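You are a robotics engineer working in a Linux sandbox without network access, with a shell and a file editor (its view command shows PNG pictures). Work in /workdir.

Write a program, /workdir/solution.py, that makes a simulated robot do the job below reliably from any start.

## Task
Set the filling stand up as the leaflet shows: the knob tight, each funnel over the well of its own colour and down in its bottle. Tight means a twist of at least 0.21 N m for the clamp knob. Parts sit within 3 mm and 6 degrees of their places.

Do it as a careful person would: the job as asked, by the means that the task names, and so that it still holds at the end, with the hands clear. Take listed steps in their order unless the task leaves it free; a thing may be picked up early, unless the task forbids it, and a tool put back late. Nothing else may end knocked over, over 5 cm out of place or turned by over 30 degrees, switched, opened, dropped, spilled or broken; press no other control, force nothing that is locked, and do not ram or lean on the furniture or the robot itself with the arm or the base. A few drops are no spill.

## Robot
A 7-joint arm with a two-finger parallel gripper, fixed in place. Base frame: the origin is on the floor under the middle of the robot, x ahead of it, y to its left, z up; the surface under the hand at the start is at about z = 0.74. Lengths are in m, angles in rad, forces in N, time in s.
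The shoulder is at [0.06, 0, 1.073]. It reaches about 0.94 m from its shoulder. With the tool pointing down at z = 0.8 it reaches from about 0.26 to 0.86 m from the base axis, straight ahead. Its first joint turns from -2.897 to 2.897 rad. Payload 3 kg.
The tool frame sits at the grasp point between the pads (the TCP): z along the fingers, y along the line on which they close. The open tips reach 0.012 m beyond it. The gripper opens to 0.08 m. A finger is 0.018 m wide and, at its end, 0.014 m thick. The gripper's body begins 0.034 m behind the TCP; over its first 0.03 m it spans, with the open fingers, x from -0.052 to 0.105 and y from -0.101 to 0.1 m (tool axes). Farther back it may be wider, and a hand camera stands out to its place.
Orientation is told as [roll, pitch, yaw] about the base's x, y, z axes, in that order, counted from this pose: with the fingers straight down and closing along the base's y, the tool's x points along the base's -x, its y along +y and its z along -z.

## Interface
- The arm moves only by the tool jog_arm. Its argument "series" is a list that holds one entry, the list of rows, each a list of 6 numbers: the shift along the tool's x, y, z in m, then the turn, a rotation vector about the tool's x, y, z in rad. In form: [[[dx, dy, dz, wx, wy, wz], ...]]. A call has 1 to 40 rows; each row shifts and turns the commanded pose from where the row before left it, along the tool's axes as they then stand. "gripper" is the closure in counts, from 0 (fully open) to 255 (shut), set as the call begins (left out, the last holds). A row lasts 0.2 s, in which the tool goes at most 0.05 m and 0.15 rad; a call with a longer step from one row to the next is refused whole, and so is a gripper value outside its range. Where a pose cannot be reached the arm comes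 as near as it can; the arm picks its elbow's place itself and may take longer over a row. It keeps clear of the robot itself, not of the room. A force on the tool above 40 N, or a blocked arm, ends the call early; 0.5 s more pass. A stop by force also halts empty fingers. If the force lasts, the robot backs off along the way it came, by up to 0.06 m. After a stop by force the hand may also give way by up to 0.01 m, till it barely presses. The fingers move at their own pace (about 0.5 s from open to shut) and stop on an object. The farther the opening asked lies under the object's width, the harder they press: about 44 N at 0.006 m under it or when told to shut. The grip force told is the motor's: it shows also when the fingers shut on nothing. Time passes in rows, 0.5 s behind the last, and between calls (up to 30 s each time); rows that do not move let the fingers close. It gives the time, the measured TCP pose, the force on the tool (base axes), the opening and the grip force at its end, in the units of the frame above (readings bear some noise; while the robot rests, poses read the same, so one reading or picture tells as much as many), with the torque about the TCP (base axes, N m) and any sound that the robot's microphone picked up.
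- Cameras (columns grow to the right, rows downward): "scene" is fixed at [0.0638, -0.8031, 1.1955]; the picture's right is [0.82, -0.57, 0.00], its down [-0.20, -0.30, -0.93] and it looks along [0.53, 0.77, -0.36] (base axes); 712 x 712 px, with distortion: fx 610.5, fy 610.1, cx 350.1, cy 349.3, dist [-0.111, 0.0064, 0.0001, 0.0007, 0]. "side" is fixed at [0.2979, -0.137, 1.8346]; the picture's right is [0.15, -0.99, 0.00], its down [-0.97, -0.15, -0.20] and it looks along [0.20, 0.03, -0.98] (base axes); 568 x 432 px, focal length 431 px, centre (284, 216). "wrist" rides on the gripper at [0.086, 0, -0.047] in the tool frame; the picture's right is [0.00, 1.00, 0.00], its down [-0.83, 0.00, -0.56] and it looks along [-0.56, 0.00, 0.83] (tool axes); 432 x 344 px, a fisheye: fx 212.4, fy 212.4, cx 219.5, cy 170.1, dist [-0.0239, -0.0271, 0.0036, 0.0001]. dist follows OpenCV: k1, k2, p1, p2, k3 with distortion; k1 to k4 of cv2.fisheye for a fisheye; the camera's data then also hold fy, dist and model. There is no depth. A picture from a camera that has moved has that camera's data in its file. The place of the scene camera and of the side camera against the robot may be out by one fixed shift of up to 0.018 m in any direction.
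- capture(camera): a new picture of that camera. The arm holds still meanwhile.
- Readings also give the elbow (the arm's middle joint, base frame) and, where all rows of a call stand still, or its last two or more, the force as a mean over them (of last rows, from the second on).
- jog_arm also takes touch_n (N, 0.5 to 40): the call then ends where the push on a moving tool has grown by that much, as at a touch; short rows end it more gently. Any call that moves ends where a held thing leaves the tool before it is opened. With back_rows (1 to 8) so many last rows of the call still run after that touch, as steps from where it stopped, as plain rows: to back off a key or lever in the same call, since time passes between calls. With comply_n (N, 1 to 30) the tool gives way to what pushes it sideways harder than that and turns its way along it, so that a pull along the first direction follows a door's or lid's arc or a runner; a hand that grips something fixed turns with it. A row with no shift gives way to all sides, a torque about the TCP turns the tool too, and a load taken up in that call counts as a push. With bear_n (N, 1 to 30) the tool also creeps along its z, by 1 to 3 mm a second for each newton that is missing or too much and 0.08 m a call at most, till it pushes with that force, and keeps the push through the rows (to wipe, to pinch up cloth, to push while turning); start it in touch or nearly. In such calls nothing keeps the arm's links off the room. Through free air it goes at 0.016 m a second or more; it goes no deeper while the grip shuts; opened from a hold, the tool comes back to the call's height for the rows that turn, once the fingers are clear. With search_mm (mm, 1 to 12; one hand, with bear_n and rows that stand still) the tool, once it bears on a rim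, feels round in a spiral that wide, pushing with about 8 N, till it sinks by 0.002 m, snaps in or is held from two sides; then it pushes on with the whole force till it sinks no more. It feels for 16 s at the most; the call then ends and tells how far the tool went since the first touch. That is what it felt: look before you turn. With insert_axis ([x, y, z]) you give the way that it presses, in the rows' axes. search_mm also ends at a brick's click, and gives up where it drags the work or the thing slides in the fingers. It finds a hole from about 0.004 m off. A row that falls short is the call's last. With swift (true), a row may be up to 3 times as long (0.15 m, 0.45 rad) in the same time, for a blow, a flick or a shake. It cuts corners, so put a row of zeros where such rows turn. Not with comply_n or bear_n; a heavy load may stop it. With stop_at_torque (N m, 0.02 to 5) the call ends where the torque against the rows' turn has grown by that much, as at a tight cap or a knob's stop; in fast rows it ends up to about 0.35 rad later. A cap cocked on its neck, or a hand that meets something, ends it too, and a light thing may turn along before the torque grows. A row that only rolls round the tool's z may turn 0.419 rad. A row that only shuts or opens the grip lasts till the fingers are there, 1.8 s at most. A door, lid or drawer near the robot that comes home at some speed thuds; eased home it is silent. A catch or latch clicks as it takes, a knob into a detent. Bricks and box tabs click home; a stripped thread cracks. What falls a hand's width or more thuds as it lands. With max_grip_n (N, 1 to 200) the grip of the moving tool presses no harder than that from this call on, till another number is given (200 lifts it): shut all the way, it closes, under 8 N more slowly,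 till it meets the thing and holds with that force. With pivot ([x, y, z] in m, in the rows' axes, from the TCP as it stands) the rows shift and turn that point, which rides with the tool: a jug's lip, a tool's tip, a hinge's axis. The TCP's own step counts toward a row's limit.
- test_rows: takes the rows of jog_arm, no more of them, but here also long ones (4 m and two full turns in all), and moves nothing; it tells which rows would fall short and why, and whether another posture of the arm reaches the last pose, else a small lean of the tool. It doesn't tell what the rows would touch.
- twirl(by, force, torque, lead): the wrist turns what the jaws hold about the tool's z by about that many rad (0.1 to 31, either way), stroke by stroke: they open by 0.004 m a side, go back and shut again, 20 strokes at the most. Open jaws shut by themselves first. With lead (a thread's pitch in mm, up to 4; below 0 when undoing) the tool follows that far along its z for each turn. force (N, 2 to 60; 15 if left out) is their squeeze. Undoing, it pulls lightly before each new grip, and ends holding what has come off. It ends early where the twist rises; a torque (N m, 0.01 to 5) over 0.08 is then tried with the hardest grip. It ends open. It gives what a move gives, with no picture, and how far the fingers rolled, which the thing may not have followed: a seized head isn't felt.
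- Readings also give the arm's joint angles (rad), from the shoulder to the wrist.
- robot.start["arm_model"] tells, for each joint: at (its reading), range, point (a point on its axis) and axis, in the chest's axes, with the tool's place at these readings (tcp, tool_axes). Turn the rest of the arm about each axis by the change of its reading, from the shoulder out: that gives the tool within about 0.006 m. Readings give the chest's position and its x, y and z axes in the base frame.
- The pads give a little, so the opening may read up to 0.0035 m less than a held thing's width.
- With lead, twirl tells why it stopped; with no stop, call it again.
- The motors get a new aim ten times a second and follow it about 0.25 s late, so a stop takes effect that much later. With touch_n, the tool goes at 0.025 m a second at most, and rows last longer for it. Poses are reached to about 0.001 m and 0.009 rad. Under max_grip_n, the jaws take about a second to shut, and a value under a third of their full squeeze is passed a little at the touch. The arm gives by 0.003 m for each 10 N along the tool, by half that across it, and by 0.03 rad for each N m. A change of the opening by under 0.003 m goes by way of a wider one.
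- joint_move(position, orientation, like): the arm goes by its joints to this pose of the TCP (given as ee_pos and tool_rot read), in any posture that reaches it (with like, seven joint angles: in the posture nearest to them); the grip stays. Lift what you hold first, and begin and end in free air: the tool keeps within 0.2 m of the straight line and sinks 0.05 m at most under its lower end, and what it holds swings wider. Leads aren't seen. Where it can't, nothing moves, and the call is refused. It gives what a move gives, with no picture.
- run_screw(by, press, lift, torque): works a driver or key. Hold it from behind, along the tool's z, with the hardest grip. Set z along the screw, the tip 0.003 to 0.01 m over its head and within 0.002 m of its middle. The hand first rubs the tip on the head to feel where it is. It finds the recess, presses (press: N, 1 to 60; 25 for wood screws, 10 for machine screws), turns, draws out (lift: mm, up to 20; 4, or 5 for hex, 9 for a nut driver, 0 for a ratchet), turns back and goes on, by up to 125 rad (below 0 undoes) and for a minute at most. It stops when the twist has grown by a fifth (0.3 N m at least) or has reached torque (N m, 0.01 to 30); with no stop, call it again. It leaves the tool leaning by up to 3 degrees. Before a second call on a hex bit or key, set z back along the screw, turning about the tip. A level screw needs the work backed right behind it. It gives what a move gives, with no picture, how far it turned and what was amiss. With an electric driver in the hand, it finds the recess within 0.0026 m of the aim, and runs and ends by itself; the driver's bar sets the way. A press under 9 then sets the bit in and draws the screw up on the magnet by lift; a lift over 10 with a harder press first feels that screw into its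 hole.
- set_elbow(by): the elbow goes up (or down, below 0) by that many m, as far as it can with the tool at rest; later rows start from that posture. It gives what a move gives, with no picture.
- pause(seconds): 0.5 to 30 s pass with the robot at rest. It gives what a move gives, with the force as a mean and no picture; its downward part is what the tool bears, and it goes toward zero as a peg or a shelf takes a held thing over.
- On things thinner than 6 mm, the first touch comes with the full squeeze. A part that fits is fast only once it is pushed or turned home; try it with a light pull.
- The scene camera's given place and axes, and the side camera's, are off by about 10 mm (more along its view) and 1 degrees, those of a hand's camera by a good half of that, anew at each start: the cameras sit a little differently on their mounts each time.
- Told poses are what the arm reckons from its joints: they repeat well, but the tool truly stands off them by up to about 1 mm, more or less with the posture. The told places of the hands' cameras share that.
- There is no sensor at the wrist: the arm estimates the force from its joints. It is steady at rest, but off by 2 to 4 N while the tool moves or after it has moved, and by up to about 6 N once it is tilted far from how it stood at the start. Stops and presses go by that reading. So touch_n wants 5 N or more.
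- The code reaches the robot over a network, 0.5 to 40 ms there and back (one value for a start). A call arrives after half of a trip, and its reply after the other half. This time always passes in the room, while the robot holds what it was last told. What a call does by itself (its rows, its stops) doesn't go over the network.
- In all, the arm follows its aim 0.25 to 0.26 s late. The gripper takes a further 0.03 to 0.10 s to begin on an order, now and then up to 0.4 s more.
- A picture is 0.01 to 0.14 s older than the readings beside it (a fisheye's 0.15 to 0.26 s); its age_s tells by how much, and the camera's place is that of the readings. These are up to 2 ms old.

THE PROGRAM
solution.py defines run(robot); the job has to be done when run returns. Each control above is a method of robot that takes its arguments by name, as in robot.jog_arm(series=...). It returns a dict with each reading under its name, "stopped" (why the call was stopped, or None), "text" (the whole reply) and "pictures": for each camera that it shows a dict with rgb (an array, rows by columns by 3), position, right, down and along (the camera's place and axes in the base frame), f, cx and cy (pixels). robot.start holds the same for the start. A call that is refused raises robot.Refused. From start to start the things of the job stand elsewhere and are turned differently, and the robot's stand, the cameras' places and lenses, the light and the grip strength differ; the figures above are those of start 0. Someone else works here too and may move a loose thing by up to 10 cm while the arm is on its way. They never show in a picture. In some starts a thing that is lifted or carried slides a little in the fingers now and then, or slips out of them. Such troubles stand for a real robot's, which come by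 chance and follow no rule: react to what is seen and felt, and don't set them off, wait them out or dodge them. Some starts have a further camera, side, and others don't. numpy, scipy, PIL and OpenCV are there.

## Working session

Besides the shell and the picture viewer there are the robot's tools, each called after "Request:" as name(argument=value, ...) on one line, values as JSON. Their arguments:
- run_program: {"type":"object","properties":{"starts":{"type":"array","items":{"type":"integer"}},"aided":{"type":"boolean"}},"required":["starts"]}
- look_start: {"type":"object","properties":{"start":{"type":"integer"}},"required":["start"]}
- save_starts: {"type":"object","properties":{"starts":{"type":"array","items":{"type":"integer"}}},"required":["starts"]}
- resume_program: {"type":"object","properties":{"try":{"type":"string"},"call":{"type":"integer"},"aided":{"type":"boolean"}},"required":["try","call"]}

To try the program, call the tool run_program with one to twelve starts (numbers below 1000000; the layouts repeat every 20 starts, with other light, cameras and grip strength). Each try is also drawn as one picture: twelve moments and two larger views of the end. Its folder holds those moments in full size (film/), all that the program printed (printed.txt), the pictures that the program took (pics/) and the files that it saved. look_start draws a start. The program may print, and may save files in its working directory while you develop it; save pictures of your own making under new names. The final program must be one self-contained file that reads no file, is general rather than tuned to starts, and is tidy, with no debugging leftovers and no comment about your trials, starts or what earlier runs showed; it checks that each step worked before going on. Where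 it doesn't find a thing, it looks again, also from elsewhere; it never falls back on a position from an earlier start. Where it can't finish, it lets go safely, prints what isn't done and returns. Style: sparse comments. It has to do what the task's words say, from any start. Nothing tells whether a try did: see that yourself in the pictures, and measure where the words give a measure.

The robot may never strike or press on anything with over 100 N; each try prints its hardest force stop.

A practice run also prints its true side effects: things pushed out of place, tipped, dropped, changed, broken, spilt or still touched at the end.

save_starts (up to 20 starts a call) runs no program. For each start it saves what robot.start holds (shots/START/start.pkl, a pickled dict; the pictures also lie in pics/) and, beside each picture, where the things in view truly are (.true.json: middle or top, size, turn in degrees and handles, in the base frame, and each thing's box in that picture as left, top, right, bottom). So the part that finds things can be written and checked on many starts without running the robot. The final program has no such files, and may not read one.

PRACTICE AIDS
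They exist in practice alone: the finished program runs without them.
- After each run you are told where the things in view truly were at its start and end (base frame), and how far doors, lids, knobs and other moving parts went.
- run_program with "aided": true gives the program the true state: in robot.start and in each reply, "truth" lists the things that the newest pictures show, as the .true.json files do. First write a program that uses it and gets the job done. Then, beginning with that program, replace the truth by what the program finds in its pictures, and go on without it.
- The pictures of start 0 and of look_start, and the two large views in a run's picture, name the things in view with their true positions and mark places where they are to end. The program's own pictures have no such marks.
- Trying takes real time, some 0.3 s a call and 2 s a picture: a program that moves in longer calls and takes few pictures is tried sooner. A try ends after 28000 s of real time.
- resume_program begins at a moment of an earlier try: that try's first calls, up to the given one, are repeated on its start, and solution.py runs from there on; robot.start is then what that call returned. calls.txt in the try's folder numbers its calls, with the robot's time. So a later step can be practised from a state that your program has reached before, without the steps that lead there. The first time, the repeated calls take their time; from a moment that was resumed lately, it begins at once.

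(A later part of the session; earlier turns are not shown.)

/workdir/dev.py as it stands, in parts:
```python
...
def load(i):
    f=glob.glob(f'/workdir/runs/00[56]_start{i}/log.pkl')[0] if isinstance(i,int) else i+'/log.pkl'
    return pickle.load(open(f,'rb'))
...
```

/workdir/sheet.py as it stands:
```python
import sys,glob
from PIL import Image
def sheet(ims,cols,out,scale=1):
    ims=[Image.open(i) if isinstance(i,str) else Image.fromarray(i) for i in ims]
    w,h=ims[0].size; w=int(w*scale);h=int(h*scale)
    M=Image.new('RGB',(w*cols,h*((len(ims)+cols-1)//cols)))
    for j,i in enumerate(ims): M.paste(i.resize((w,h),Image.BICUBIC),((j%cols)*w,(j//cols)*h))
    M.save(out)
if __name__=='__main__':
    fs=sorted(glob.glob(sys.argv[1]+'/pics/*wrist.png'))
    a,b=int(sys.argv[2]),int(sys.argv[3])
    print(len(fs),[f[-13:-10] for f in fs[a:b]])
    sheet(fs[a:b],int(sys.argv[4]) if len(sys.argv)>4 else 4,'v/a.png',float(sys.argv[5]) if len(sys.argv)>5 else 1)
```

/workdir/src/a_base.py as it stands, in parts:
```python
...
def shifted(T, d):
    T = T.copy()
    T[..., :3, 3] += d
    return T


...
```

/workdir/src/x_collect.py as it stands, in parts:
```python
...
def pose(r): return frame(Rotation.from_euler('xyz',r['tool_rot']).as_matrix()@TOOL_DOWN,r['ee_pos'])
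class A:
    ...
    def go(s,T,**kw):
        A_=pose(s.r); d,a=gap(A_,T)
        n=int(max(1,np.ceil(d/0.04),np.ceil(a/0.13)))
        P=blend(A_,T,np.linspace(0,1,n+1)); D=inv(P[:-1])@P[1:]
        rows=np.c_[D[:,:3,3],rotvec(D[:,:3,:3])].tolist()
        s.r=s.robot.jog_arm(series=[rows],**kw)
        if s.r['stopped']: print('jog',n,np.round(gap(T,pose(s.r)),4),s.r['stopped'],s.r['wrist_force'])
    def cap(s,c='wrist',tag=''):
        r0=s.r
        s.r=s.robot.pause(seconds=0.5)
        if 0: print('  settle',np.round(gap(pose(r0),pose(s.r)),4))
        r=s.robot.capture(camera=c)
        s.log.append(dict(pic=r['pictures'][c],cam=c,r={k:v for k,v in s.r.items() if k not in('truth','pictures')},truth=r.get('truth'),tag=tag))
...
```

Request:
run_program(starts=[6], aided=true)

```text
start 6: the program ran to its end; ended at 234 s after 123 calls; force stops 0; side effects: none; picture: runs/008_start6/film.png
truly, at the start (base frame, m): filling stand middle [0.521, -0.205, 0.845], turned -89.0 degrees; funnel bridge middle [0.583, 0.07, 0.765], turned -90.0 degrees; open bottle middle [0.687, -0.189, 0.817], turned -6.0 degrees; filling funnel middle [0.687, -0.498, 0.788], turned -32.0 degrees; strainer cup middle [0.636, -0.34, 0.761], turned 88.0 degrees; open bottle middle [0.427, 0.024, 0.817], turned 22.0 degrees; filling funnel middle [0.721, -0.365, 0.788], turned 98.0 degrees; strainer cup middle [0.497, -0.524, 0.756], turned -24.0 degrees; clamp knob middle [0.387, -0.302, 0.749], turned 43.0 degrees
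truly, at the end (base frame, m): filling stand middle [0.52, -0.203, 0.845], turned -88.0 degrees; funnel bridge middle [0.52, -0.203, 0.932], turned -87.0 degrees; open bottle middle [0.687, -0.189, 0.817], turned -6.0 degrees; filling funnel middle [0.687, -0.498, 0.788], turned -32.0 degrees; strainer cup middle [0.636, -0.34, 0.761], turned 88.0 degrees; open bottle middle [0.427, 0.024, 0.817], turned 22.0 degrees; filling funnel middle [0.721, -0.365, 0.788], turned 98.0 degrees; strainer cup middle [0.497, -0.524, 0.756], turned -24.0 degrees; clamp knob middle [0.52, -0.203, 0.949], turned 44.0 degrees; parts board middle [0.658, -0.47, 0.772], turned -90.0 degrees; parts board middle [0.658, 0.07, 0.751], turned -90.0 degrees; leaflet middle [0.913, -0.202, 0.873], turned -96.0 degrees
.0, 1.0]]
fingers rolled: 6.301
strokes: 3
[{'name': 'filling stand', 'centre': [0.52, -0.203, 0.845], 'size': [0.21, 0.124, 0.211], 'yaw': -88.0, 'tilt': 0, 'foot_top_z': [0.74, 0.951]}, {'name': 'clamp knob', 'centre': [0.52, -0.203, 0.952], 'size': [0.03, 0.03, 0.018], 'yaw': 49.0, 'tilt': 0, 'foot_top_z': [0.943, 0.961]}]
t: 170.1
ee_pos: [0.5197, -0.2029, 0.9668]
tool_rot: [0.005, -0.005, -0.751]
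wrist_force: [0.7, 0.1, -0.2]
mean force: [0.77, 0.2, -0.2]
torque: [0.02, 0.15, 0.21]
gripper_width: 0.0451
finger_force: 0.1
joint angles: [-0.188, 0.007, -0.227, 2.356, 0.007, 0.773, 0.328]
elbow: [0.1381, -0.0341, 1.3879]
chest position: [0.0001, 0.0001, 1.0728]
chest axes: [[1.0, 0.0, 0.0], [0.0, 1.0, 0.0], [0.0, 0.0, 1.0]]
fingers rolled: 6.301
strokes: 3
[{'name': 'filling stand', 'centre': [0.52, -0.203, 0.845], 'size': [0.21, 0.124, 0.211], 'yaw': -88.0, 'tilt': 0, 'foot_top_z': [0.74, 0.951]}, {'name': 'clamp knob', 'centre': [0.52, -0.203, 0.951], 'size': [0.03, 0.03, 0.018], 'yaw': 47.0, 'tilt': 0, 'foot_top_z': [0.942, 0.96]}]
t: 200.4
ee_pos: [0.5201, -0.2031, 0.9654]
tool_rot: [0.008, -0.005, -0.783]
wrist_force: [0.6, 0.4, -0.6]
mean force: [0.53, 0.35, -0.59]
torque: [-0.04, 0.03, 0.05]
gripper_width: 0.0451
finger_force: 0.1
joint angles: [-0.197, 0.009, -0.22, 2.358, 0.01, 0.766, 0.358]
elbow: [0.1381, -0.0341, 1.3879]
chest position: [0.0001, 0.0001, 1.0728]
chest axes: [[1.0, 0.0, 0.0], [0.0, 1.0, 0.0], [0.0, 0.0, 1.0]]
fingers rolled: 6.301
strokes: 3
[{'name': 'filling stand', 'centre': [0.52, -0.203, 0.845], 'size': [0.21, 0.124, 0.211], 'yaw': -88.0, 'tilt': 0, 'foot_top_z': [0.74, 0.951]}, {'name': 'clamp knob', 'centre': [0.52, -0.203, 0.95], 'size': [0.03, 0.03, 0.018], 'yaw': 46.0, 'tilt': 0, 'foot_top_z': [0.941, 0.959]}]
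t: 230.8
ee_pos: [0.52, -0.2031, 0.9647]
tool_rot: [0.012, -0.004, -0.803]
wrist_force: [1.5, 1.0, 0.1]
mean force: [1.4, 1.16, 0.06]
torque: [-0.08, 0.26, 0.18]
gripper_width: 0.0451
finger_force: 0.0
joint angles: [-0.201, 0.01, -0.218, 2.358, 0.017, 0.764, 0.372]
elbow: [0.1389, -0.0342, 1.388]
chest position: [0.0001, 0.0001, 1.0728]
chest axes: [[1.0, 0.0, 0.0], [0.0, 1.0, 0.0], [0.0, 0.0, 1.0]]
fingers rolled: 6.301
strokes: 3
[{'name': 'filling stand', 'centre': [0.52, -0.203, 0.845], 'size': [0.21, 0.124, 0.211], 'yaw': -88.0, 'tilt': 0, 'foot_top_z': [0.74, 0.951]}, {'name': 'clamp knob', 'centre': [0.52, -0.203, 0.949], 'size': [0.03, 0.03, 0.018], 'yaw': 44.0, 'tilt': 0, 'foot_top_z': [0.94, 0.958]}]
```

```bash
cd /workdir && grep -v "^chest\|^elbow\|^joint\|^t:" runs/008_start6/printed.txt | cut -c1-330 | head -60; python3 - <<'E'
from dev import *
D=load('runs/008_start6'); L=D['log']
print([l['tag'] for l in L])
sheet([l['pic']['rgb'] for l in L if l['tag'] not in('bridge_pre','knob_grip')][:16],4,'v/a.png',1.0)
E
```

```text
[0.583 0.07  0.765] -1.5707963267948966 [ 0.521 -0.205  0.845] -1.5533430342749532
grip 11.6 [0.5829, 0.0699, 0.7661] [-0.002, -0.002, -1.572] [1.1, -1.8, -0.8] 0.0519 26.0 None None
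grip 12.7 [0.5829, 0.0699, 0.7661] [-0.002, -0.002, -1.572] [0.9, -1.7, -0.8] 0.0519 25.7 None None
jog 2 [0.008 0.007] stopped in row 2: the force on the tool changed by as much as was asked; the commanded pose now lies on the row's line, as far along as the tool got [0.0, 1.1, 1.8]
(0, 0, 0) 21.7 [0.5208, -0.205, 0.933] [0.002, 0.0, -1.56] [0.0, 1.1, 1.8] 0.0519 26.5 stopped in row 2: the force on the tool changed by as much as was asked; the commanded pose now lies on the row's line, as far along as the tool got None
jog 2 [0.0316 0.0024] stopped in row 1: the force on the tool changed by as much as was asked; the commanded pose now lies on the row's line, as far along as the tool got [-0.2, 0.8, 0.0]
(1, 0, 0) 24.4 [0.5221, -0.2051, 0.9566] [0.002, 0.0, -1.552] [-0.2, 0.8, 0.0] 0.0519 26.0 stopped in row 1: the force on the tool changed by as much as was asked; the commanded pose now lies on the row's line, as far along as the tool got None
jog 2 [0.0078 0.0065] stopped in row 2: the force on the tool changed by as much as was asked; the commanded pose now lies on the row's line, as far along as the tool got [0.2, 0.5, 0.9]
(-1, 0, 0) 28.0 [0.5206, -0.2046, 0.9328] [-0.005, 0.004, -1.552] [0.2, 0.5, 0.9] 0.0519 26.1 stopped in row 2: the force on the tool changed by as much as was asked; the commanded pose now lies on the row's line, as far along as the tool got None
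jog 2 [0.0144 0.0024] stopped in row 2: the force on the tool changed by as much as was asked; the commanded pose now lies on the row's line, as far along as the tool got [1.0, 0.0, -2.7]
(0, 1, 0) 31.4 [0.521, -0.2045, 0.9394] [0.002, 0.0, -1.552] [1.0, 0.0, -2.7] 0.0519 25.6 stopped in row 2: the force on the tool changed by as much as was asked; the commanded pose now lies on the row's line, as far along as the tool got None
jog 2 [0.0143 0.0031] stopped in row 2: the force on the tool changed by as much as was asked; the commanded pose now lies on the row's line, as far along as the tool got [-0.4, 1.1, -1.6]
(0, -1, 0) 34.8 [0.5214, -0.2057, 0.9393] [0.002, 0.0, -1.551] [-0.4, 1.1, -1.6] 0.0519 25.6 stopped in row 2: the force on the tool changed by as much as was asked; the commanded pose now lies on the row's line, as far along as the tool got None
jog 2 [0.0317 0.0069] stopped in row 1: the force on the tool changed by as much as was asked; the commanded pose now lies on the row's line, as far along as the tool got [-0.3, 0.4, 1.1]
(2, 0, 0) 37.5 [0.5233, -0.2053, 0.9567] [-0.005, -0.003, -1.557] [-0.3, 0.4, 1.1] 0.0519 25.4 stopped in row 1: the force on the tool changed by as much as was asked; the commanded pose now lies on the row's line, as far along as the tool got None
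jog 2 [0.0317 0.0031] stopped in row 1: the force on the tool changed by as much as was asked; the commanded pose now lies on the row's line, as far along as the tool got [0.8, 0.9, 0.6]
(-2, 0, 0) 40.2 [0.5191, -0.2054, 0.9567] [0.002, 0.0, -1.551] [0.8, 0.9, 0.6] 0.0519 25.8 stopped in row 1: the force on the tool changed by as much as was asked; the commanded pose now lies on the row's line, as far along as the tool got None
jog 2 [0.0318 0.0031] stopped in row 1: the force on the tool changed by as much as was asked; the commanded pose now lies on the row's line, as far along as the tool got [0.2, -0.7, 1.2]
(0, 2, 0) 43.0 [0.5216, -0.2035, 0.9568] [0.002, 0.0, -1.551] [0.2, -0.7, 1.2] 0.0519 25.4 stopped in row 1: the force on the tool changed by as much as was asked; the commanded pose now lies on the row's line, as far along as the tool got None
jog 2 [0.0317 0.0072] stopped in row 1: the force on the tool changed by as much as was asked; the commanded pose now lies on the row's line, as far along as the tool got [0.7, 1.6, -0.2]
(0, -2, 0) 45.6 [0.5207, -0.2069, 0.9567] [0.002, 0.002, -1.56] [0.7, 1.6, -0.2] 0.0519 25.8 stopped in row 1: the force on the tool changed by as much as was asked; the commanded pose now lies on the row's line, as far along as the tool got None
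jog 1 [0.0153 0.002 ] stopped in row 1: the force on the tool changed by as much as was asked; the commanded pose now lies on the row's line, as far along as the tool got [1.0, 0.8, -1.2]
(0, 0, 2) 48.9 [0.5215, -0.2053, 0.9403] [0.002, 0.0, -1.518] [1.0, 0.8, -1.2] 0.0519 25.8 stopped in row 1: the force on the tool changed by as much as was asked; the commanded pose now lies on the row's line, as far along as the tool got None
jog 1 [0.008  0.0048] stopped in row 1: the force on the tool changed by as much as was asked; the commanded pose now lies on the row's line, as far along as the tool got [1.1, 0.6, 0.3]
(0, 0, -2) 52.8 [0.5212, -0.2046, 0.933] [-0.002, -0.004, -1.59] [1.1, 0.6, 0.3] 0.0519 25.8 stopped in row 1: the force on the tool changed by as much as was asked; the commanded pose now lies on the row's line, as far along as the tool got None
jog 1 [0.0151 0.0072] stopped in row 1: the force on the tool changed by as much as was asked; the commanded pose now lies on the row's line, as far along as the tool got [-0.2, -0.1, 1.9]
(0, 0, 4) 56.0 [0.5211, -0.2052, 0.9401] [-0.002, -0.006, -1.48] [-0.2, -0.1, 1.9] 0.0519 25.9 stopped in row 1: the force on the tool changed by as much as was asked; the commanded pose now lies on the row's line, as far along as the tool got None
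[{'name': 'filling stand', 'centre': [0.521, -0.205, 0.845], 'size': [0.21, 0.124, 0.211], 'yaw': -89.0, 'tilt': 0, 'foot_top_z': [0.74, 0.951]}, {'name': 'funnel bridge', 'centre': [0.521, -0.205, 0.968], 'size': [0.196, 0.052, 0.01], 'yaw': -85.0, 'tilt': 0, 'foot_top_z': [0.963, 0.973]}]
jog 1 [0.0317 0.0031] stopped in row 1: the force on the tool changed by as much as was asked; the commanded pose now lies on the row's line, as far along as the tool got [-0.2, 0.9, 0.0]
touch 59.7 [0.5234, -0.2044, 0.9567] [0.002, 0.0, -1.551] [-0.2, 0.9, 0.0] 0.0519 26.2 stopped in row 1: the force on the tool changed by as much as was asked; the commanded pose now lies on the row's line, as far along as the tool got None
ee_pos: [0.5217, -0.2056, 0.9328]
tool_rot: [0.003, -0.002, -1.559]
wrist_force: [0.3, -0.3, -0.2]
mean force: [-0.62, 0.52, 4.04]
torque: [0.26, 0.1, 0.11]
gripper_width: 0.0519
finger_force: 25.8
the tool went since the first touch: [-0.0019, -0.0011, -0.0239]
stopped in row 3: it sank and bears again, or is held from two sides; the commanded pose is now the measured one
[{'name': 'filling stand', 'centre': [0.521, -0.205, 0.845], 'size': [0.21, 0.124, 0.211], 'yaw': -89.0, 'tilt': 0, 'foot_top_z': [0.74, 0.951]}, {'name': 'funnel bridge', 'centre': [0.522, -0.205, 0.932], 'size': [0.196, 0.052, 0.01], 'yaw': -89.0, 'tilt': 0, 'foot_top_z': [0.927, 0.937]}]
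grip 78.3 [0.3869, -0.3022, 0.7552] [-0.002, -0.005, -0.7] [1.3, -0.3, -0.3] 0.0301 25.5 None None
jog 1 [0.0147 0.0099] stopped in row 1: the force on the tool changed by as much as was asked; the commanded pose now lies on the row's line, as far along as the tool got [1.5, 0.8, -0.5]
(0, 0) 88.1 [0.5213, -0.2049, 0.9597] [0.0, -0.007, -0.693] [1.5, 0.8, -0.5] 0.0299 24.8 stopped in row 1: the force on the tool changed by as much as was asked; the commanded pose now lies on the row's line, as far along as the tool got None
jog 1 [0.0232 0.0037] stopped in row 1: the force on the tool changed by as much as was asked; the commanded pose now lies on the row's line, as far along as the tool got [0.1, 0.5, 0.4]
(1, 0) 91.3 [0.5217, -0.2048, 0.9682] [-0.002, 0.003, -0.701] [0.1, 0.5, 0.4] 0.0292 25.4 stopped in row 1: the force on the tool changed by as much as was asked; the commanded pose now lies on the row's line, as far along as the tool got None
jog 1 [0.0234 0.0037] stopped in row 1: the force on the tool changed by as much as was asked; the commanded pose now lies on the row's line, as far along as the tool got [0.9, 0.7, 0.2]
(-1, 0) 94.0 [0.52, -0.2052, 0.9684] [-0.002, 0.003, -0.701] [0.9, 0.7, 0.2] 0.0292 25.0 stopped in row 1: the force on the tool changed by as much as was asked; the commanded pose now lies on the row's line, as far along as the tool got None
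jog 1 [0.0228 0.0055] stopped in row 1: the force on the tool changed by as much as was asked; the commanded pose now lies on the row's line, as far along as the tool got [-0.4, -0.2, 0.1]
(0, 1) 96.6 [0.5215, -0.2038, 0.9678] [0.002, -0.005, -0.701] [-0.4, -0.2, 0.1] 0.0292 24.7 stopped in row 1: the force on the tool changed by as much as was asked; the commanded pose now lies on the row's line, as far along as the tool got None
jog 1 [0.0232 0.0041] stopped in row 1: the force on the tool changed by as much as was asked; the commanded pose now lies on the row's line, as far along as the tool got [0.0, 1.0, 1.4]
(0, -1) 99.3 [0.5204, -0.2052, 0.9682] [-0.002, 0.003, -0.702] [0.0, 1.0, 1.4] 0.0292 23.9 stopped in row 1: the force on the tool changed by as much as was asked; the commanded pose now lies on the row's line, as far along as the tool got None
jog 1 [0.024  0.0054] stopped in row 1: the force on the tool changed by as much as was asked; the commanded pose now lies on the row's line, as far along as the tool got [0.0, 1.1, 0.8]
(2, 0) 101.8 [0.5233, -0.205, 0.969] [0.0, -0.002, -0.695] [0.0, 1.1, 0.8] 0.0292 25.1 stopped in row 1: the force on the tool changed by as much as was asked; the commanded pose now lies on the row's line, as far along as the tool got None
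jog 1 [0.0177 0.0054] stopped in row 1: the force on the tool changed by as much as was asked; the commanded pose now lies on the row's line, as far along as the tool got [0.9, 0.6, -0.3]
(0, 2) 104.7 [0.5206, -0.2035, 0.9627] [0.0, -0.002, -0.705] [0.9, 0.6, -0.3] 0.0292 24.4 stopped in row 1: the force on the tool changed by as much as was asked; the commanded pose now lies on the row's line, as far along as the tool got None
jog 1 [0.0242 0.005 ] stopped in row 1: the force on the tool changed by as much as was asked; the commanded pose now lies on the row's line, as far along as the tool got [0.4, -0.1, -0.1]
(3, 0) 107.4 [0.5234, -0.2045, 0.9692] [0.0, 0.0, -0.695] [0.4, -0.1, -0.1] 0.0292 24.3 stopped in row 1: the force on the tool changed by as much as was asked; the commanded pose now lies on the row's line, as far along as the tool got None
jog 1 [0.0234 0.003 ] stopped in row 1: the force on the tool changed by as much as was asked; the commanded pose now lies on the row's line, as far along as the tool got [-0.1, 0.9, 0.7]
(0, 0) 110.0 [0.5206, -0.2046, 0.9684] [0.0, 0.0, -0.703] [-0.1, 0.9, 0.7] 0.0292 24.1 stopped in row 1: the force on the tool changed by as much as was asked; the commanded pose now lies on the row's line, as far along as the tool got None
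ee_pos: [0.5202, -0.2033, 0.9678]
['bridge', 'bridge_pre', 'bridge_grip', 'bridge_held', 'bridge_over', 'bridge_over', 'bridge_search', 'bridge_on', 'knob', 'knob_pre', 'knob_grip', 'knob_held', 'knob_over', 'knob_on', 'knob_tw', 'knob_tw', 'knob_tw', 'knob_tw', 'end']
```

View /workdir/v/a.png

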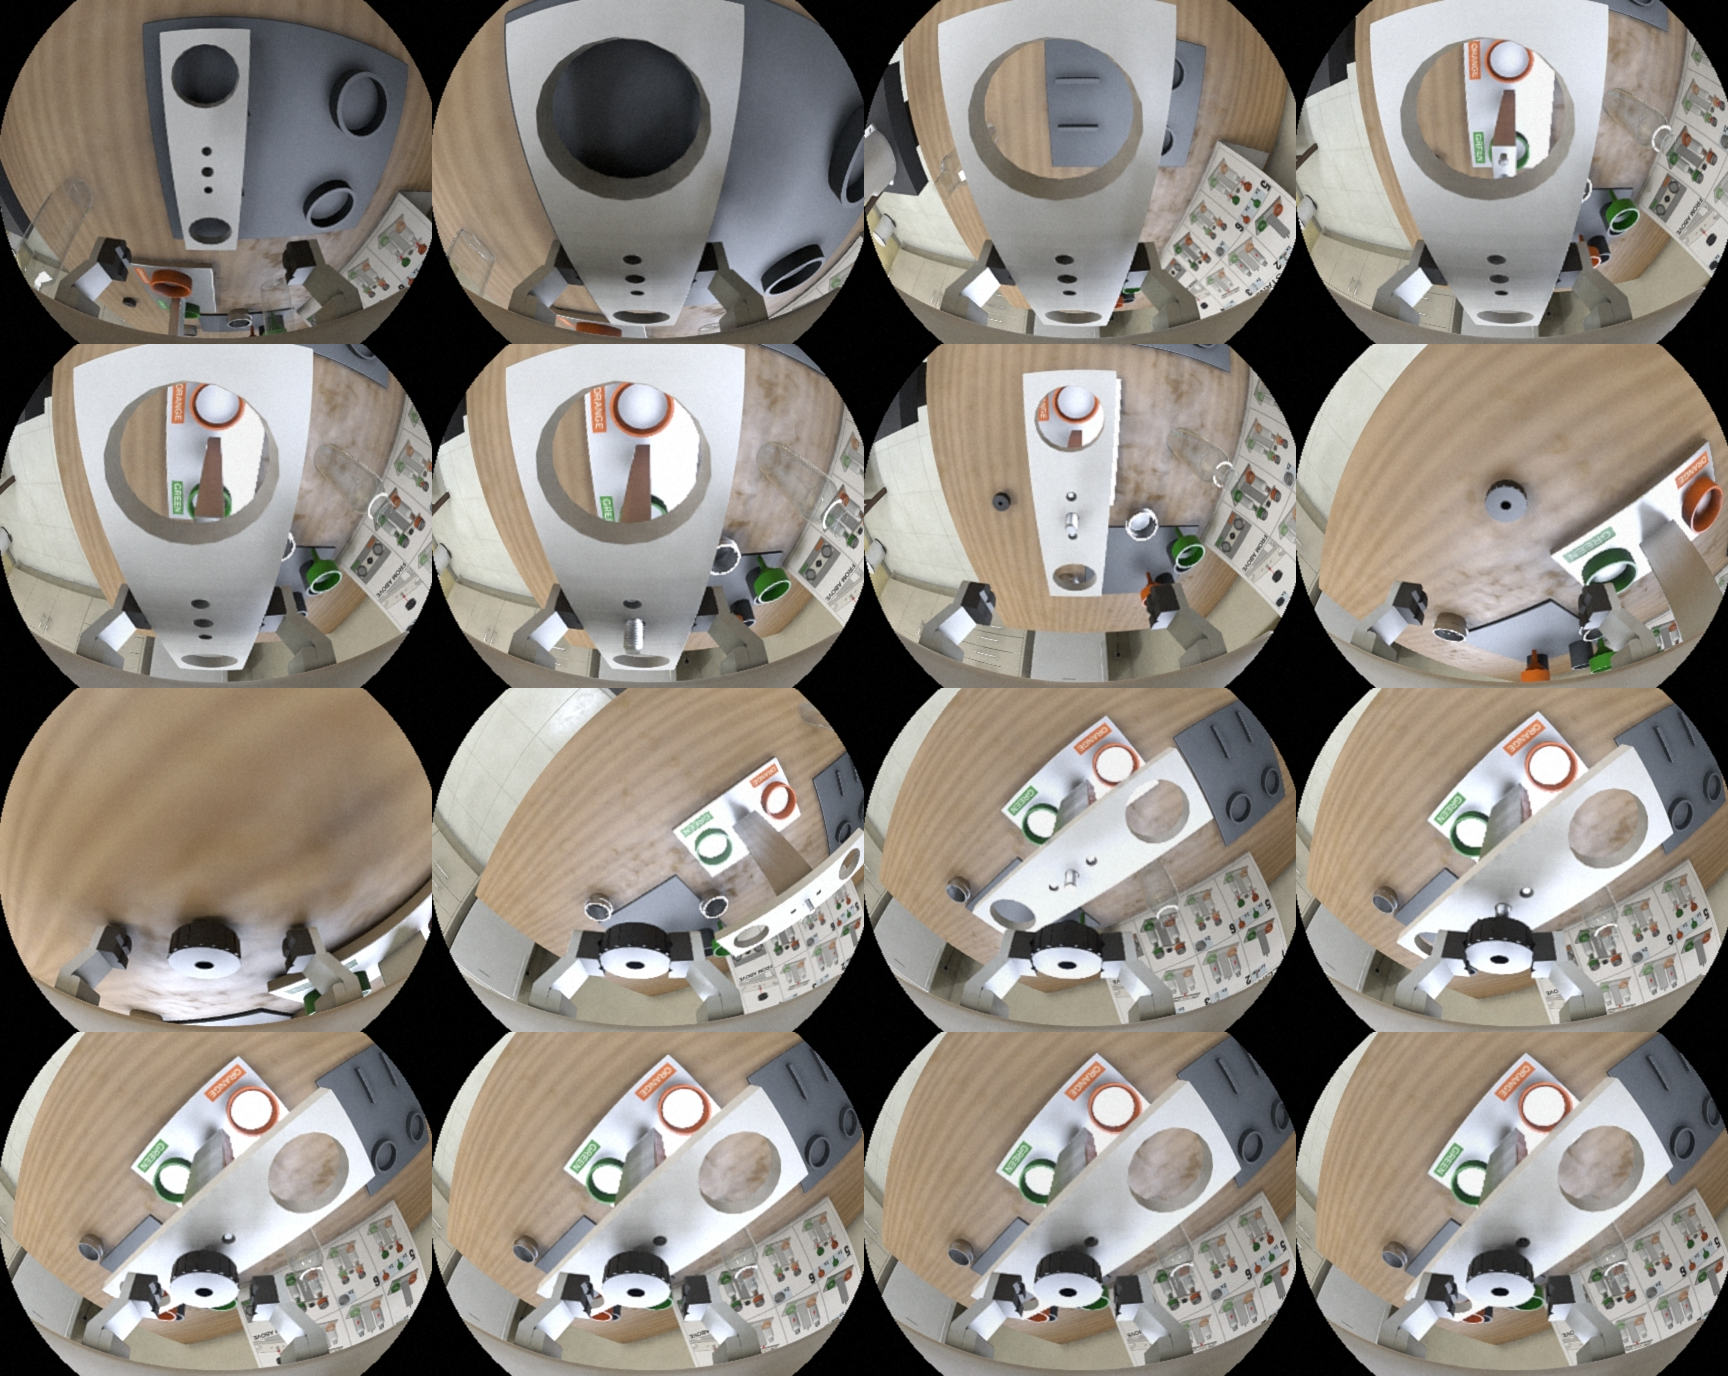

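```bash
cd /workdir && tail -12 runs/008_start6/calls.txt | cut -c1-150; cat > run4.py <<'E'
def run(robot):
    a=A(robot)
    def tr(): print([(t['name'],t['centre'],t['yaw']) for t in a.log[-1]['truth'] if t['name'] in('filling stand','clamp knob','funnel bridge')])
    def txt(): print([l for l in a.r['text'].split('\n') if not l.startswith(('chest','elbow','joint ang'))])
    for k in range(2):
        a.r=robot.twirl(by=31,force=15,torque=0.3,lead=1.0); txt(); print(list(a.r)); a.cap(tag='knob_tw'); tr()
    z=a.r['ee_pos'][2]
    a.go(shifted(pose(a.r),[0,0,-0.012])); a.r=robot.jog_arm(series=[[[0]*6]],gripper=255,max_grip_n=200); a.r=robot.pause(seconds=0.5); txt()
    for k in range(10):
        a.r=robot.jog_arm(series=[[[0,0,0,0,0,0.02]]*2+[[0]*6]*2]); print(a.r['tool_rot'],a.r['torque'],a.r['finger_force'],a.r.get('sound'))
    a.cap(tag='x'); tr()
    a.r=robot.jog_arm(series=[[[0]*6]],gripper=0); a.cap(tag='x'); tr(); txt()
    pickle.dump(dict(start=robot.start,log=a.log),open('log.pkl','wb'))
E
cat src/a_base.py src/x_collect.py run4.py > solution.py
```

```text
112 170.1 s twirl
113 171.1 s pause
114 171.1 s capture
115 200.4 s twirl
116 201.4 s pause
117 201.4 s capture
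118 230.8 s twirl
119 231.8 s pause
120 231.8 s capture
121 232.7 s jog_arm
122 233.7 s pause
123 233.7 s capture
```

Request:
resume_program(try="008_start6", call=120, aided=true)

```text
start 6: the program ran to its end; ended at 363 s after 24 calls; force stops 0; side effects: none; picture: runs/009_start6/film.png
truly, at the start (base frame, m): filling stand middle [0.521, -0.205, 0.845], turned -89.0 degrees; funnel bridge middle [0.583, 0.07, 0.765], turned -90.0 degrees; open bottle middle [0.687, -0.189, 0.817], turned -6.0 degrees; filling funnel middle [0.687, -0.498, 0.788], turned -32.0 degrees; strainer cup middle [0.636, -0.34, 0.761], turned 88.0 degrees; open bottle middle [0.427, 0.024, 0.817], turned 22.0 degrees; filling funnel middle [0.721, -0.365, 0.788], turned 98.0 degrees; strainer cup middle [0.497, -0.524, 0.756], turned -24.0 degrees; clamp knob middle [0.387, -0.302, 0.749], turned 43.0 degrees
truly, at the end (base frame, m): filling stand middle [0.52, -0.203, 0.845], turned -88.0 degrees; funnel bridge middle [0.52, -0.203, 0.932], turned -87.0 degrees; open bottle middle [0.687, -0.189, 0.817], turned -6.0 degrees; filling funnel middle [0.687, -0.498, 0.788], turned -32.0 degrees; strainer cup middle [0.636, -0.34, 0.761], turned 88.0 degrees; open bottle middle [0.427, 0.024, 0.817], turned 22.0 degrees; filling funnel middle [0.721, -0.365, 0.788], turned 98.0 degrees; strainer cup middle [0.497, -0.524, 0.756], turned -24.0 degrees; clamp knob middle [0.52, -0.203, 0.946], turned -44.0 degrees; parts board middle [0.658, -0.47, 0.772], turned -90.0 degrees; parts board middle [0.658, 0.07, 0.751], turned -90.0 degrees; leaflet middle [0.913, -0.202, 0.873], turned -96.0 degrees
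rque: [-0.03, 0.1, 0.04]', 'gripper_width: 0.0457', 'finger_force: 0.1', 'fingers rolled: 13.858', 'strokes: 7', 'stopped: the twist at the wrist rose to the torque asked for']
['stopped', 'text', 't', 'ee_pos', 'tool_rot', 'wrist_force', 'mean force', 'torque', 'gripper_width', 'finger_force', 'joint angles', 'elbow', 'chest position', 'chest axes', 'fingers rolled', 'strokes', 'truth', 'pictures']
[('filling stand', [0.52, -0.203, 0.845], -87.0), ('funnel bridge', [0.52, -0.203, 0.932], -87.0), ('clamp knob', [0.52, -0.203, 0.946], -36.0)]
['t: 342.1', 'ee_pos: [0.5197, -0.2034, 0.9619]', 'tool_rot: [-0.005, -0.014, 0.6]', 'wrist_force: [0.0, 1.0, -0.3]', 'mean force: [0.03, 1.16, -0.32]', 'torque: [0.09, 0.08, 0.11]', 'gripper_width: 0.0457', 'finger_force: 0.1', 'fingers rolled: 3.142', 'strokes: 5', 'stopped: the twist at the wrist rose to the torque asked for']
['stopped', 'text', 't', 'ee_pos', 'tool_rot', 'wrist_force', 'mean force', 'torque', 'gripper_width', 'finger_force', 'joint angles', 'elbow', 'chest position', 'chest axes', 'fingers rolled', 'strokes', 'truth', 'pictures']
[('filling stand', [0.52, -0.203, 0.845], -88.0), ('funnel bridge', [0.52, -0.203, 0.932], -87.0), ('clamp knob', [0.52, -0.203, 0.946], -38.0)]
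['t: 346.3', 'ee_pos: [0.5197, -0.2032, 0.95]', 'tool_rot: [-0.001, -0.014, 0.602]', 'wrist_force: [-2.4, 3.1, 1.6]', 'mean force: [0.24, 0.73, -0.26]', 'torque: [0.11, -0.05, 0.39]', 'gripper_width: 0.0309', 'finger_force: 42.4']
[0.0, -0.012, 0.567] [-0.14, -0.03, 0.63] 41.9 None
[0.0, -0.015, 0.53] [0.51, 0.39, 0.24] 41.8 None
[-0.002, -0.016, 0.485] [0.05, -0.05, 0.46] 42.1 None
[0.0, -0.014, 0.45] [0.34, 0.33, 0.14] 41.5 None
[0.0, -0.014, 0.405] [0.29, 0.13, 0.41] 42.4 None
[0.0, -0.012, 0.361] [0.2, 0.26, 0.32] 42.5 None
[0.0, -0.012, 0.326] [-0.05, 0.02, 0.13] 42.0 None
[0.0, -0.012, 0.28] [0.35, 0.21, 0.13] 41.9 None
[0.0, -0.012, 0.241] [0.42, 0.38, 0.15] 42.1 None
[0.0, -0.012, 0.197] [0.32, 0.12, 0.24] 41.8 None
[('filling stand', [0.52, -0.203, 0.845], -88.0), ('funnel bridge', [0.52, -0.203, 0.932], -87.0), ('clamp knob', [0.52, -0.203, 0.946], -44.0)]
[('filling stand', [0.52, -0.203, 0.845], -88.0), ('funnel bridge', [0.52, -0.203, 0.932], -87.0), ('clamp knob', [0.52, -0.203, 0.946], -44.0)]
['t: 362.8', 'ee_pos: [0.52, -0.2031, 0.9496]', 'tool_rot: [0.0, -0.011, 0.192]', 'wrist_force: [-0.1, 0.5, -0.7]', 'mean force: [0.01, 0.4, -0.7]', 'torque: [-0.1, -0.1, 0.31]', 'gripper_width: 0.0801', 'finger_force: 0.0']
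```

```bash
cd /workdir && cat > run4.py <<'E'
def run(robot):
    a=A(robot)
    def tr(): a.cap(tag='x'); print([(t['name'],t['centre'],t['yaw']) for t in a.log[-1]['truth'] if t['name'] in('filling stand','clamp knob')])
    def txt(): print([l for l in a.r['text'].split('\n') if l.startswith(('t:','ee','stop','fingers','strokes','sound'))])
    def tq(tag,n=16):
        T=np.array([robot.pause(seconds=0.5)['torque'] for _ in range(n)]); print(tag,T.mean(0).round(3),T.std(0).round(3),a.r['tool_rot'][2],a.r['finger_force'],a.r.get('sound'))
    a.go(shifted(pose(a.r),[0,0,-0.012])); tq('free')
    a.r=robot.twirl(by=31,force=15,torque=0.25,lead=1.0); txt(); tr(); tq('free')
    def roll(x,n=2,**kw): a.r=robot.jog_arm(series=[[[0,0,0,0,0,x/n]]*n],**kw)
    roll(-0.1); tq('free after -'); roll(0.1); tq('free after +')
    a.r=robot.jog_arm(series=[[[0]*6]],gripper=255,max_grip_n=200); tq('shut')
    for k in range(5):
        roll(0.04); tq('wound'); tr()
    roll(0.5,10); tq('wound'); tr()
    a.r=robot.jog_arm(series=[[[0]*6]],gripper=100); tq('open'); tr()
    a.r=robot.jog_arm(series=[[[0]*6]],gripper=255); tq('shut')
    for k in range(6):
        roll(-0.06); tq('unwound'); tr()
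    pickle.dump(dict(start=robot.start,log=a.log),open('log.pkl','wb'))
E
cat src/a_base.py src/x_collect.py run4.py > solution.py
```

```text
(no output)
```

Request:
resume_program(try="008_start6", call=120, aided=true)

```text
start 6: the program ran to its end; ended at 643 s after 351 calls; force stops 0; side effects: filler nut is still touched; picture: runs/010_start6/film.png
truly, at the start (base frame, m): filling stand middle [0.521, -0.205, 0.845], turned -89.0 degrees; funnel bridge middle [0.583, 0.07, 0.765], turned -90.0 degrees; open bottle middle [0.687, -0.189, 0.817], turned -6.0 degrees; filling funnel middle [0.687, -0.498, 0.788], turned -32.0 degrees; strainer cup middle [0.636, -0.34, 0.761], turned 88.0 degrees; open bottle middle [0.427, 0.024, 0.817], turned 22.0 degrees; filling funnel middle [0.721, -0.365, 0.788], turned 98.0 degrees; strainer cup middle [0.497, -0.524, 0.756], turned -24.0 degrees; clamp knob middle [0.387, -0.302, 0.749], turned 43.0 degrees
truly, at the end (base frame, m): filling stand middle [0.52, -0.203, 0.845], turned -87.0 degrees; funnel bridge middle [0.52, -0.203, 0.932], turned -85.0 degrees; open bottle middle [0.687, -0.189, 0.817], turned -6.0 degrees; filling funnel middle [0.687, -0.498, 0.788], turned -32.0 degrees; strainer cup middle [0.636, -0.34, 0.761], turned 88.0 degrees; open bottle middle [0.427, 0.024, 0.817], turned 22.0 degrees; filling funnel middle [0.721, -0.365, 0.788], turned 98.0 degrees; strainer cup middle [0.497, -0.524, 0.756], turned -24.0 degrees; clamp knob middle [0.52, -0.203, 0.946], turned -53.0 degrees; parts board middle [0.658, -0.47, 0.772], turned -90.0 degrees; parts board middle [0.658, 0.07, 0.751], turned -90.0 degrees; leaflet middle [0.913, -0.202, 0.873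], turned -96.0 degrees
filling stand', [0.52, -0.203, 0.845], -87.0), ('clamp knob', [0.52, -0.203, 0.946], -33.0)]
free [0.09  0.077 0.145] [0.027 0.046 0.046] 0.988 0.0 None
free after - [0.095 0.009 0.037] [0.054 0.048 0.039] 1.094 0.1 None
free after + [0.058 0.174 0.05 ] [0.049 0.03  0.061] 0.988 0.0 None
shut [0.104 0.069 0.173] [0.242 0.221 0.144] 0.989 42.3 None
wound [0.083 0.003 0.291] [0.29  0.174 0.151] 0.962 42.2 None
[('filling stand', [0.52, -0.203, 0.845], -87.0), ('clamp knob', [0.52, -0.203, 0.946], -35.0)]
wound [0.096 0.076 0.221] [0.292 0.196 0.196] 0.92 42.1 None
[('filling stand', [0.52, -0.203, 0.845], -88.0), ('clamp knob', [0.52, -0.203, 0.946], -37.0)]
wound [0.024 0.086 0.264] [0.319 0.251 0.161] 0.883 42.3 None
[('filling stand', [0.52, -0.203, 0.845], -88.0), ('clamp knob', [0.52, -0.203, 0.946], -40.0)]
wound [-0.021  0.088  0.302] [0.236 0.288 0.163] 0.843 41.9 None
[('filling stand', [0.52, -0.203, 0.845], -88.0), ('clamp knob', [0.52, -0.203, 0.946], -42.0)]
wound [-0.018  0.029  0.276] [0.223 0.258 0.174] 0.806 42.4 None
[('filling stand', [0.52, -0.203, 0.845], -88.0), ('clamp knob', [0.52, -0.203, 0.946], -44.0)]
wound [-0.141  0.01   0.424] [0.407 0.124 0.161] 0.311 42.0 None
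[('filling stand', [0.52, -0.203, 0.845], -88.0), ('clamp knob', [0.52, -0.203, 0.946], -67.0)]
open [0.166 0.114 0.118] [0.062 0.029 0.052] 0.29 0.1 None
[('filling stand', [0.52, -0.203, 0.845], -88.0), ('clamp knob', [0.52, -0.203, 0.946], -67.0)]
shut [0.004 0.011 0.468] [0.371 0.097 0.203] 0.298 42.1 None
unwound [-0.085  0.012  0.351] [0.563 0.104 0.264] 0.353 38.7 None
[('filling stand', [0.52, -0.203, 0.845], -88.0), ('clamp knob', [0.52, -0.203, 0.946], -68.0)]
unwound [-0.082 -0.006 -0.002] [0.444 0.329 0.204] 0.386 39.0 None
[('filling stand', [0.52, -0.203, 0.845], -88.0), ('clamp knob', [0.52, -0.203, 0.946], -67.0)]
unwound [ 0.023  0.063 -0.056] [0.426 0.303 0.159] 0.448 38.5 None
[('filling stand', [0.52, -0.203, 0.845], -87.0), ('clamp knob', [0.52, -0.203, 0.946], -64.0)]
unwound [-0.222 -0.184  0.023] [0.427 0.283 0.186] 0.508 39.1 None
[('filling stand', [0.52, -0.203, 0.845], -87.0), ('clamp knob', [0.52, -0.203, 0.946], -60.0)]
unwound [-0.062 -0.009  0.041] [0.343 0.214 0.133] 0.569 39.1 None
[('filling stand', [0.52, -0.203, 0.845], -87.0), ('clamp knob', [0.52, -0.203, 0.946], -57.0)]
unwound [-0.036  0.17  -0.046] [0.282 0.298 0.112] 0.632 38.9 None
[('filling stand', [0.52, -0.203, 0.845], -87.0), ('clamp knob', [0.52, -0.203, 0.946], -53.0)]
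```

```bash
cd /workdir && cat runs/010_start6/printed.txt
```

```text
free [0.016 0.067 0.236] [0.039 0.037 0.021] -0.803 0.1 None
['t: 319.6', 'ee_pos: [0.5203, -0.2031, 0.9503]', 'fingers rolled: 13.858', 'strokes: 7', 'stopped: the twist at the wrist rose to the torque asked for']
[('filling stand', [0.52, -0.203, 0.845], -87.0), ('clamp knob', [0.52, -0.203, 0.946], -33.0)]
free [0.09  0.077 0.145] [0.027 0.046 0.046] 0.988 0.0 None
free after - [0.095 0.009 0.037] [0.054 0.048 0.039] 1.094 0.1 None
free after + [0.058 0.174 0.05 ] [0.049 0.03  0.061] 0.988 0.0 None
shut [0.104 0.069 0.173] [0.242 0.221 0.144] 0.989 42.3 None
wound [0.083 0.003 0.291] [0.29  0.174 0.151] 0.962 42.2 None
[('filling stand', [0.52, -0.203, 0.845], -87.0), ('clamp knob', [0.52, -0.203, 0.946], -35.0)]
wound [0.096 0.076 0.221] [0.292 0.196 0.196] 0.92 42.1 None
[('filling stand', [0.52, -0.203, 0.845], -88.0), ('clamp knob', [0.52, -0.203, 0.946], -37.0)]
wound [0.024 0.086 0.264] [0.319 0.251 0.161] 0.883 42.3 None
[('filling stand', [0.52, -0.203, 0.845], -88.0), ('clamp knob', [0.52, -0.203, 0.946], -40.0)]
wound [-0.021  0.088  0.302] [0.236 0.288 0.163] 0.843 41.9 None
[('filling stand', [0.52, -0.203, 0.845], -88.0), ('clamp knob', [0.52, -0.203, 0.946], -42.0)]
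wound [-0.018  0.029  0.276] [0.223 0.258 0.174] 0.806 42.4 None
[('filling stand', [0.52, -0.203, 0.845], -88.0), ('clamp knob', [0.52, -0.203, 0.946], -44.0)]
wound [-0.141  0.01   0.424] [0.407 0.124 0.161] 0.311 42.0 None
[('filling stand', [0.52, -0.203, 0.845], -88.0), ('clamp knob', [0.52, -0.203, 0.946], -67.0)]
open [0.166 0.114 0.118] [0.062 0.029 0.052] 0.29 0.1 None
[('filling stand', [0.52, -0.203, 0.845], -88.0), ('clamp knob', [0.52, -0.203, 0.946], -67.0)]
shut [0.004 0.011 0.468] [0.371 0.097 0.203] 0.298 42.1 None
unwound [-0.085  0.012  0.351] [0.563 0.104 0.264] 0.353 38.7 None
[('filling stand', [0.52, -0.203, 0.845], -88.0), ('clamp knob', [0.52, -0.203, 0.946], -68.0)]
unwound [-0.082 -0.006 -0.002] [0.444 0.329 0.204] 0.386 39.0 None
[('filling stand', [0.52, -0.203, 0.845], -88.0), ('clamp knob', [0.52, -0.203, 0.946], -67.0)]
unwound [ 0.023  0.063 -0.056] [0.426 0.303 0.159] 0.448 38.5 None
[('filling stand', [0.52, -0.203, 0.845], -87.0), ('clamp knob', [0.52, -0.203, 0.946], -64.0)]
unwound [-0.222 -0.184  0.023] [0.427 0.283 0.186] 0.508 39.1 None
[('filling stand', [0.52, -0.203, 0.845], -87.0), ('clamp knob', [0.52, -0.203, 0.946], -60.0)]
unwound [-0.062 -0.009  0.041] [0.343 0.214 0.133] 0.569 39.1 None
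[('filling stand', [0.52, -0.203, 0.845], -87.0), ('clamp knob', [0.52, -0.203, 0.946], -57.0)]
unwound [-0.036  0.17  -0.046] [0.282 0.298 0.112] 0.632 38.9 None
[('filling stand', [0.52, -0.203, 0.845], -87.0), ('clamp knob', [0.52, -0.203, 0.946], -53.0)]
```

```bash
cd /workdir && cat > run4.py <<'E'
def run(robot):
    a=A(robot)
    def tr():
        T=robot.capture(camera='wrist')['truth']; return [t['yaw'] for n in ('filling stand','funnel bridge','clamp knob') for t in T if t['name']==n]
    def txt(): print([l for l in a.r['text'].split('\n') if l.startswith(('t:','ee','stop','fingers','strokes','sound'))])
    def tq(n=16):
        T=np.array([robot.jog_arm(series=[[[0]*6]])['torque'][2] for _ in range(n)]); return '%.3f(%.2f)'%(T.mean(),T.std())
    def roll(x,n=2,**kw):
        a.r=robot.jog_arm(series=[[[0,0,0,0,0,x/n]]*n],**kw)
        if a.r['stopped'] or 'sound' in a.r['text'] or 'heard' in a.r['text']: print(a.r['text'])
    a.go(shifted(pose(a.r),[0,0,-0.012]))
    a.r=robot.twirl(by=31,force=15,torque=0.06,lead=1.0); txt(); print(tr(),tq(6))
    for k in range(12):
        a.r=robot.jog_arm(series=[[[0]*6]],gripper=255,max_grip_n=200 if k>3 else 25)
        roll(0.25,5); w=tq(20); y=a.r['tool_rot'][2]; f=a.r['finger_force']
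        a.r=robot.jog_arm(series=[[[0]*6]],gripper=130); print(k,y,a.r['tool_rot'][2],f,w,tq(6),tr())
        if k%4==3: roll(-1.1,5); roll(0.1)
E
cat src/a_base.py src/x_collect.py run4.py > solution.py
```

```text
(no output)
```

Request:
resume_program(try="008_start6", call=120, aided=true)

```text
start 6: the program ran to its end; ended at 537 s after 375 calls; force stops 0; side effects: none; picture: runs/011_start6/film.png
truly, at the start (base frame, m): filling stand middle [0.521, -0.205, 0.845], turned -89.0 degrees; funnel bridge middle [0.583, 0.07, 0.765], turned -90.0 degrees; open bottle middle [0.687, -0.189, 0.817], turned -6.0 degrees; filling funnel middle [0.687, -0.498, 0.788], turned -32.0 degrees; strainer cup middle [0.636, -0.34, 0.761], turned 88.0 degrees; open bottle middle [0.427, 0.024, 0.817], turned 22.0 degrees; filling funnel middle [0.721, -0.365, 0.788], turned 98.0 degrees; strainer cup middle [0.497, -0.524, 0.756], turned -24.0 degrees; clamp knob middle [0.387, -0.302, 0.749], turned 43.0 degrees
truly, at the end (base frame, m): filling stand middle [0.52, -0.203, 0.845], turned -88.0 degrees; funnel bridge middle [0.52, -0.204, 0.932], turned -87.0 degrees; open bottle middle [0.687, -0.189, 0.817], turned -6.0 degrees; filling funnel middle [0.687, -0.498, 0.788], turned -32.0 degrees; strainer cup middle [0.636, -0.34, 0.761], turned 88.0 degrees; open bottle middle [0.427, 0.024, 0.817], turned 22.0 degrees; filling funnel middle [0.721, -0.365, 0.788], turned 98.0 degrees; strainer cup middle [0.497, -0.524, 0.756], turned -24.0 degrees; clamp knob middle [0.52, -0.203, 0.948], turned 154.0 degrees; parts board middle [0.658, -0.47, 0.772], turned -90.0 degrees; parts board middle [0.658, 0.07, 0.751], turned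 -90.0 degrees; leaflet middle [0.913, -0.202, 0.873], turned -96.0 degrees
['t: 258.5', 'ee_pos: [0.5198, -0.2035, 0.9521]', 'fingers rolled: 1.431', 'strokes: 3', 'stopped: the twist at the wrist rose to the torque asked for']
[-88.0, -87.0, -37.0] 0.005(0.01)
0 0.679 0.679 25.1 0.074(0.02) 0.123(0.01) [-88.0, -87.0, -51.0]
1 0.431 0.431 24.6 0.100(0.01) 0.090(0.04) [-88.0, -87.0, -66.0]
2 0.183 0.185 24.9 0.115(0.08) 0.042(0.02) [-88.0, -87.0, -80.0]
3 -0.072 -0.072 25.0 0.245(0.03) 0.115(0.06) [-88.0, -87.0, -94.0]
4 0.682 0.682 42.3 0.080(0.03) 0.167(0.02) [-87.0, -87.0, -107.0]
5 0.434 0.434 42.0 0.111(0.03) 0.247(0.01) [-87.0, -87.0, -121.0]
6 0.183 0.183 41.8 0.138(0.06) 0.080(0.02) [-87.0, -87.0, -135.0]
7 -0.064 -0.063 41.4 0.034(0.04) 0.053(0.05) [-87.0, -87.0, -149.0]
8 0.689 0.689 42.4 0.199(0.03) 0.098(0.03) [-87.0, -87.0, -162.0]
9 0.434 0.436 42.2 0.126(0.02) 0.133(0.02) [-87.0, -87.0, -177.0]
10 0.185 0.185 41.7 0.069(0.07) 0.133(0.04) [-88.0, -87.0, 169.0]
11 -0.061 -0.061 42.0 0.010(0.05) 0.098(0.03) [-88.0, -87.0, 154.0]
```

```bash
cd /workdir && sed -i 's/torque=0.06/torque=0.2/; s/200 if k>3 else 25/200/' run4.py && cat src/a_base.py src/x_collect.py run4.py > solution.py
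```

```text
(no output)
```

Request:
resume_program(try="008_start6", call=120, aided=true)

```text
start 6: the program ran to its end; ended at 574 s after 375 calls; force stops 0; side effects: none; picture: runs/012_start6/film.png
truly, at the start (base frame, m): filling stand middle [0.521, -0.205, 0.845], turned -89.0 degrees; funnel bridge middle [0.583, 0.07, 0.765], turned -90.0 degrees; open bottle middle [0.687, -0.189, 0.817], turned -6.0 degrees; filling funnel middle [0.687, -0.498, 0.788], turned -32.0 degrees; strainer cup middle [0.636, -0.34, 0.761], turned 88.0 degrees; open bottle middle [0.427, 0.024, 0.817], turned 22.0 degrees; filling funnel middle [0.721, -0.365, 0.788], turned 98.0 degrees; strainer cup middle [0.497, -0.524, 0.756], turned -24.0 degrees; clamp knob middle [0.387, -0.302, 0.749], turned 43.0 degrees
truly, at the end (base frame, m): filling stand middle [0.521, -0.203, 0.845], turned -88.0 degrees; funnel bridge middle [0.521, -0.203, 0.932], turned -88.0 degrees; open bottle middle [0.687, -0.189, 0.817], turned -6.0 degrees; filling funnel middle [0.687, -0.498, 0.788], turned -32.0 degrees; strainer cup middle [0.636, -0.34, 0.761], turned 88.0 degrees; open bottle middle [0.427, 0.024, 0.817], turned 22.0 degrees; filling funnel middle [0.721, -0.365, 0.788], turned 98.0 degrees; strainer cup middle [0.497, -0.524, 0.756], turned -24.0 degrees; clamp knob middle [0.521, -0.203, 0.946], turned -72.0 degrees; parts board middle [0.658, -0.47, 0.772], turned -90.0 degrees; parts board middle [0.658, 0.07, 0.751], turned -90.0 degrees; leaflet middle [0.913, -0.202, 0.873], turned -96.0 degrees
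['t: 296.0', 'ee_pos: [0.52, -0.2029, 0.9495]', 'fingers rolled: 13.195', 'strokes: 6', 'stopped: the twist at the wrist rose to the torque asked for']
[-87.0, -87.0, -30.0] 0.152(0.02)
0 -1.532 -1.554 42.1 0.270(0.18) 0.177(0.03) [-88.0, -87.0, -43.0]
1 -1.78 -1.801 41.9 0.301(0.14) 0.058(0.02) [-88.0, -87.0, -57.0]
2 -2.027 -2.049 41.4 0.540(0.15) 0.095(0.06) [-88.0, -88.0, -69.0]
3 -2.281 -2.301 41.7 0.318(0.12) 0.150(0.01) [-88.0, -88.0, -70.0]
4 -1.532 -1.554 42.0 0.312(0.13) 0.168(0.01) [-88.0, -88.0, -70.0]
5 -1.787 -1.801 41.7 0.072(0.11) 0.208(0.03) [-88.0, -88.0, -70.0]
6 -2.021 -2.047 42.0 0.427(0.15) 0.188(0.01) [-88.0, -88.0, -71.0]
7 -2.279 -2.299 41.9 0.279(0.11) 0.120(0.01) [-88.0, -88.0, -72.0]
8 -1.531 -1.541 42.4 0.330(0.11) 0.085(0.08) [-88.0, -88.0, -72.0]
9 -1.789 -1.801 41.7 0.002(0.14) 0.053(0.02) [-88.0, -88.0, -72.0]
10 -2.028 -2.042 41.7 0.256(0.20) -0.025(0.03) [-88.0, -88.0, -72.0]
11 -2.279 -2.29 42.0 0.314(0.13) 0.110(0.01) [-88.0, -88.0, -72.0]
```

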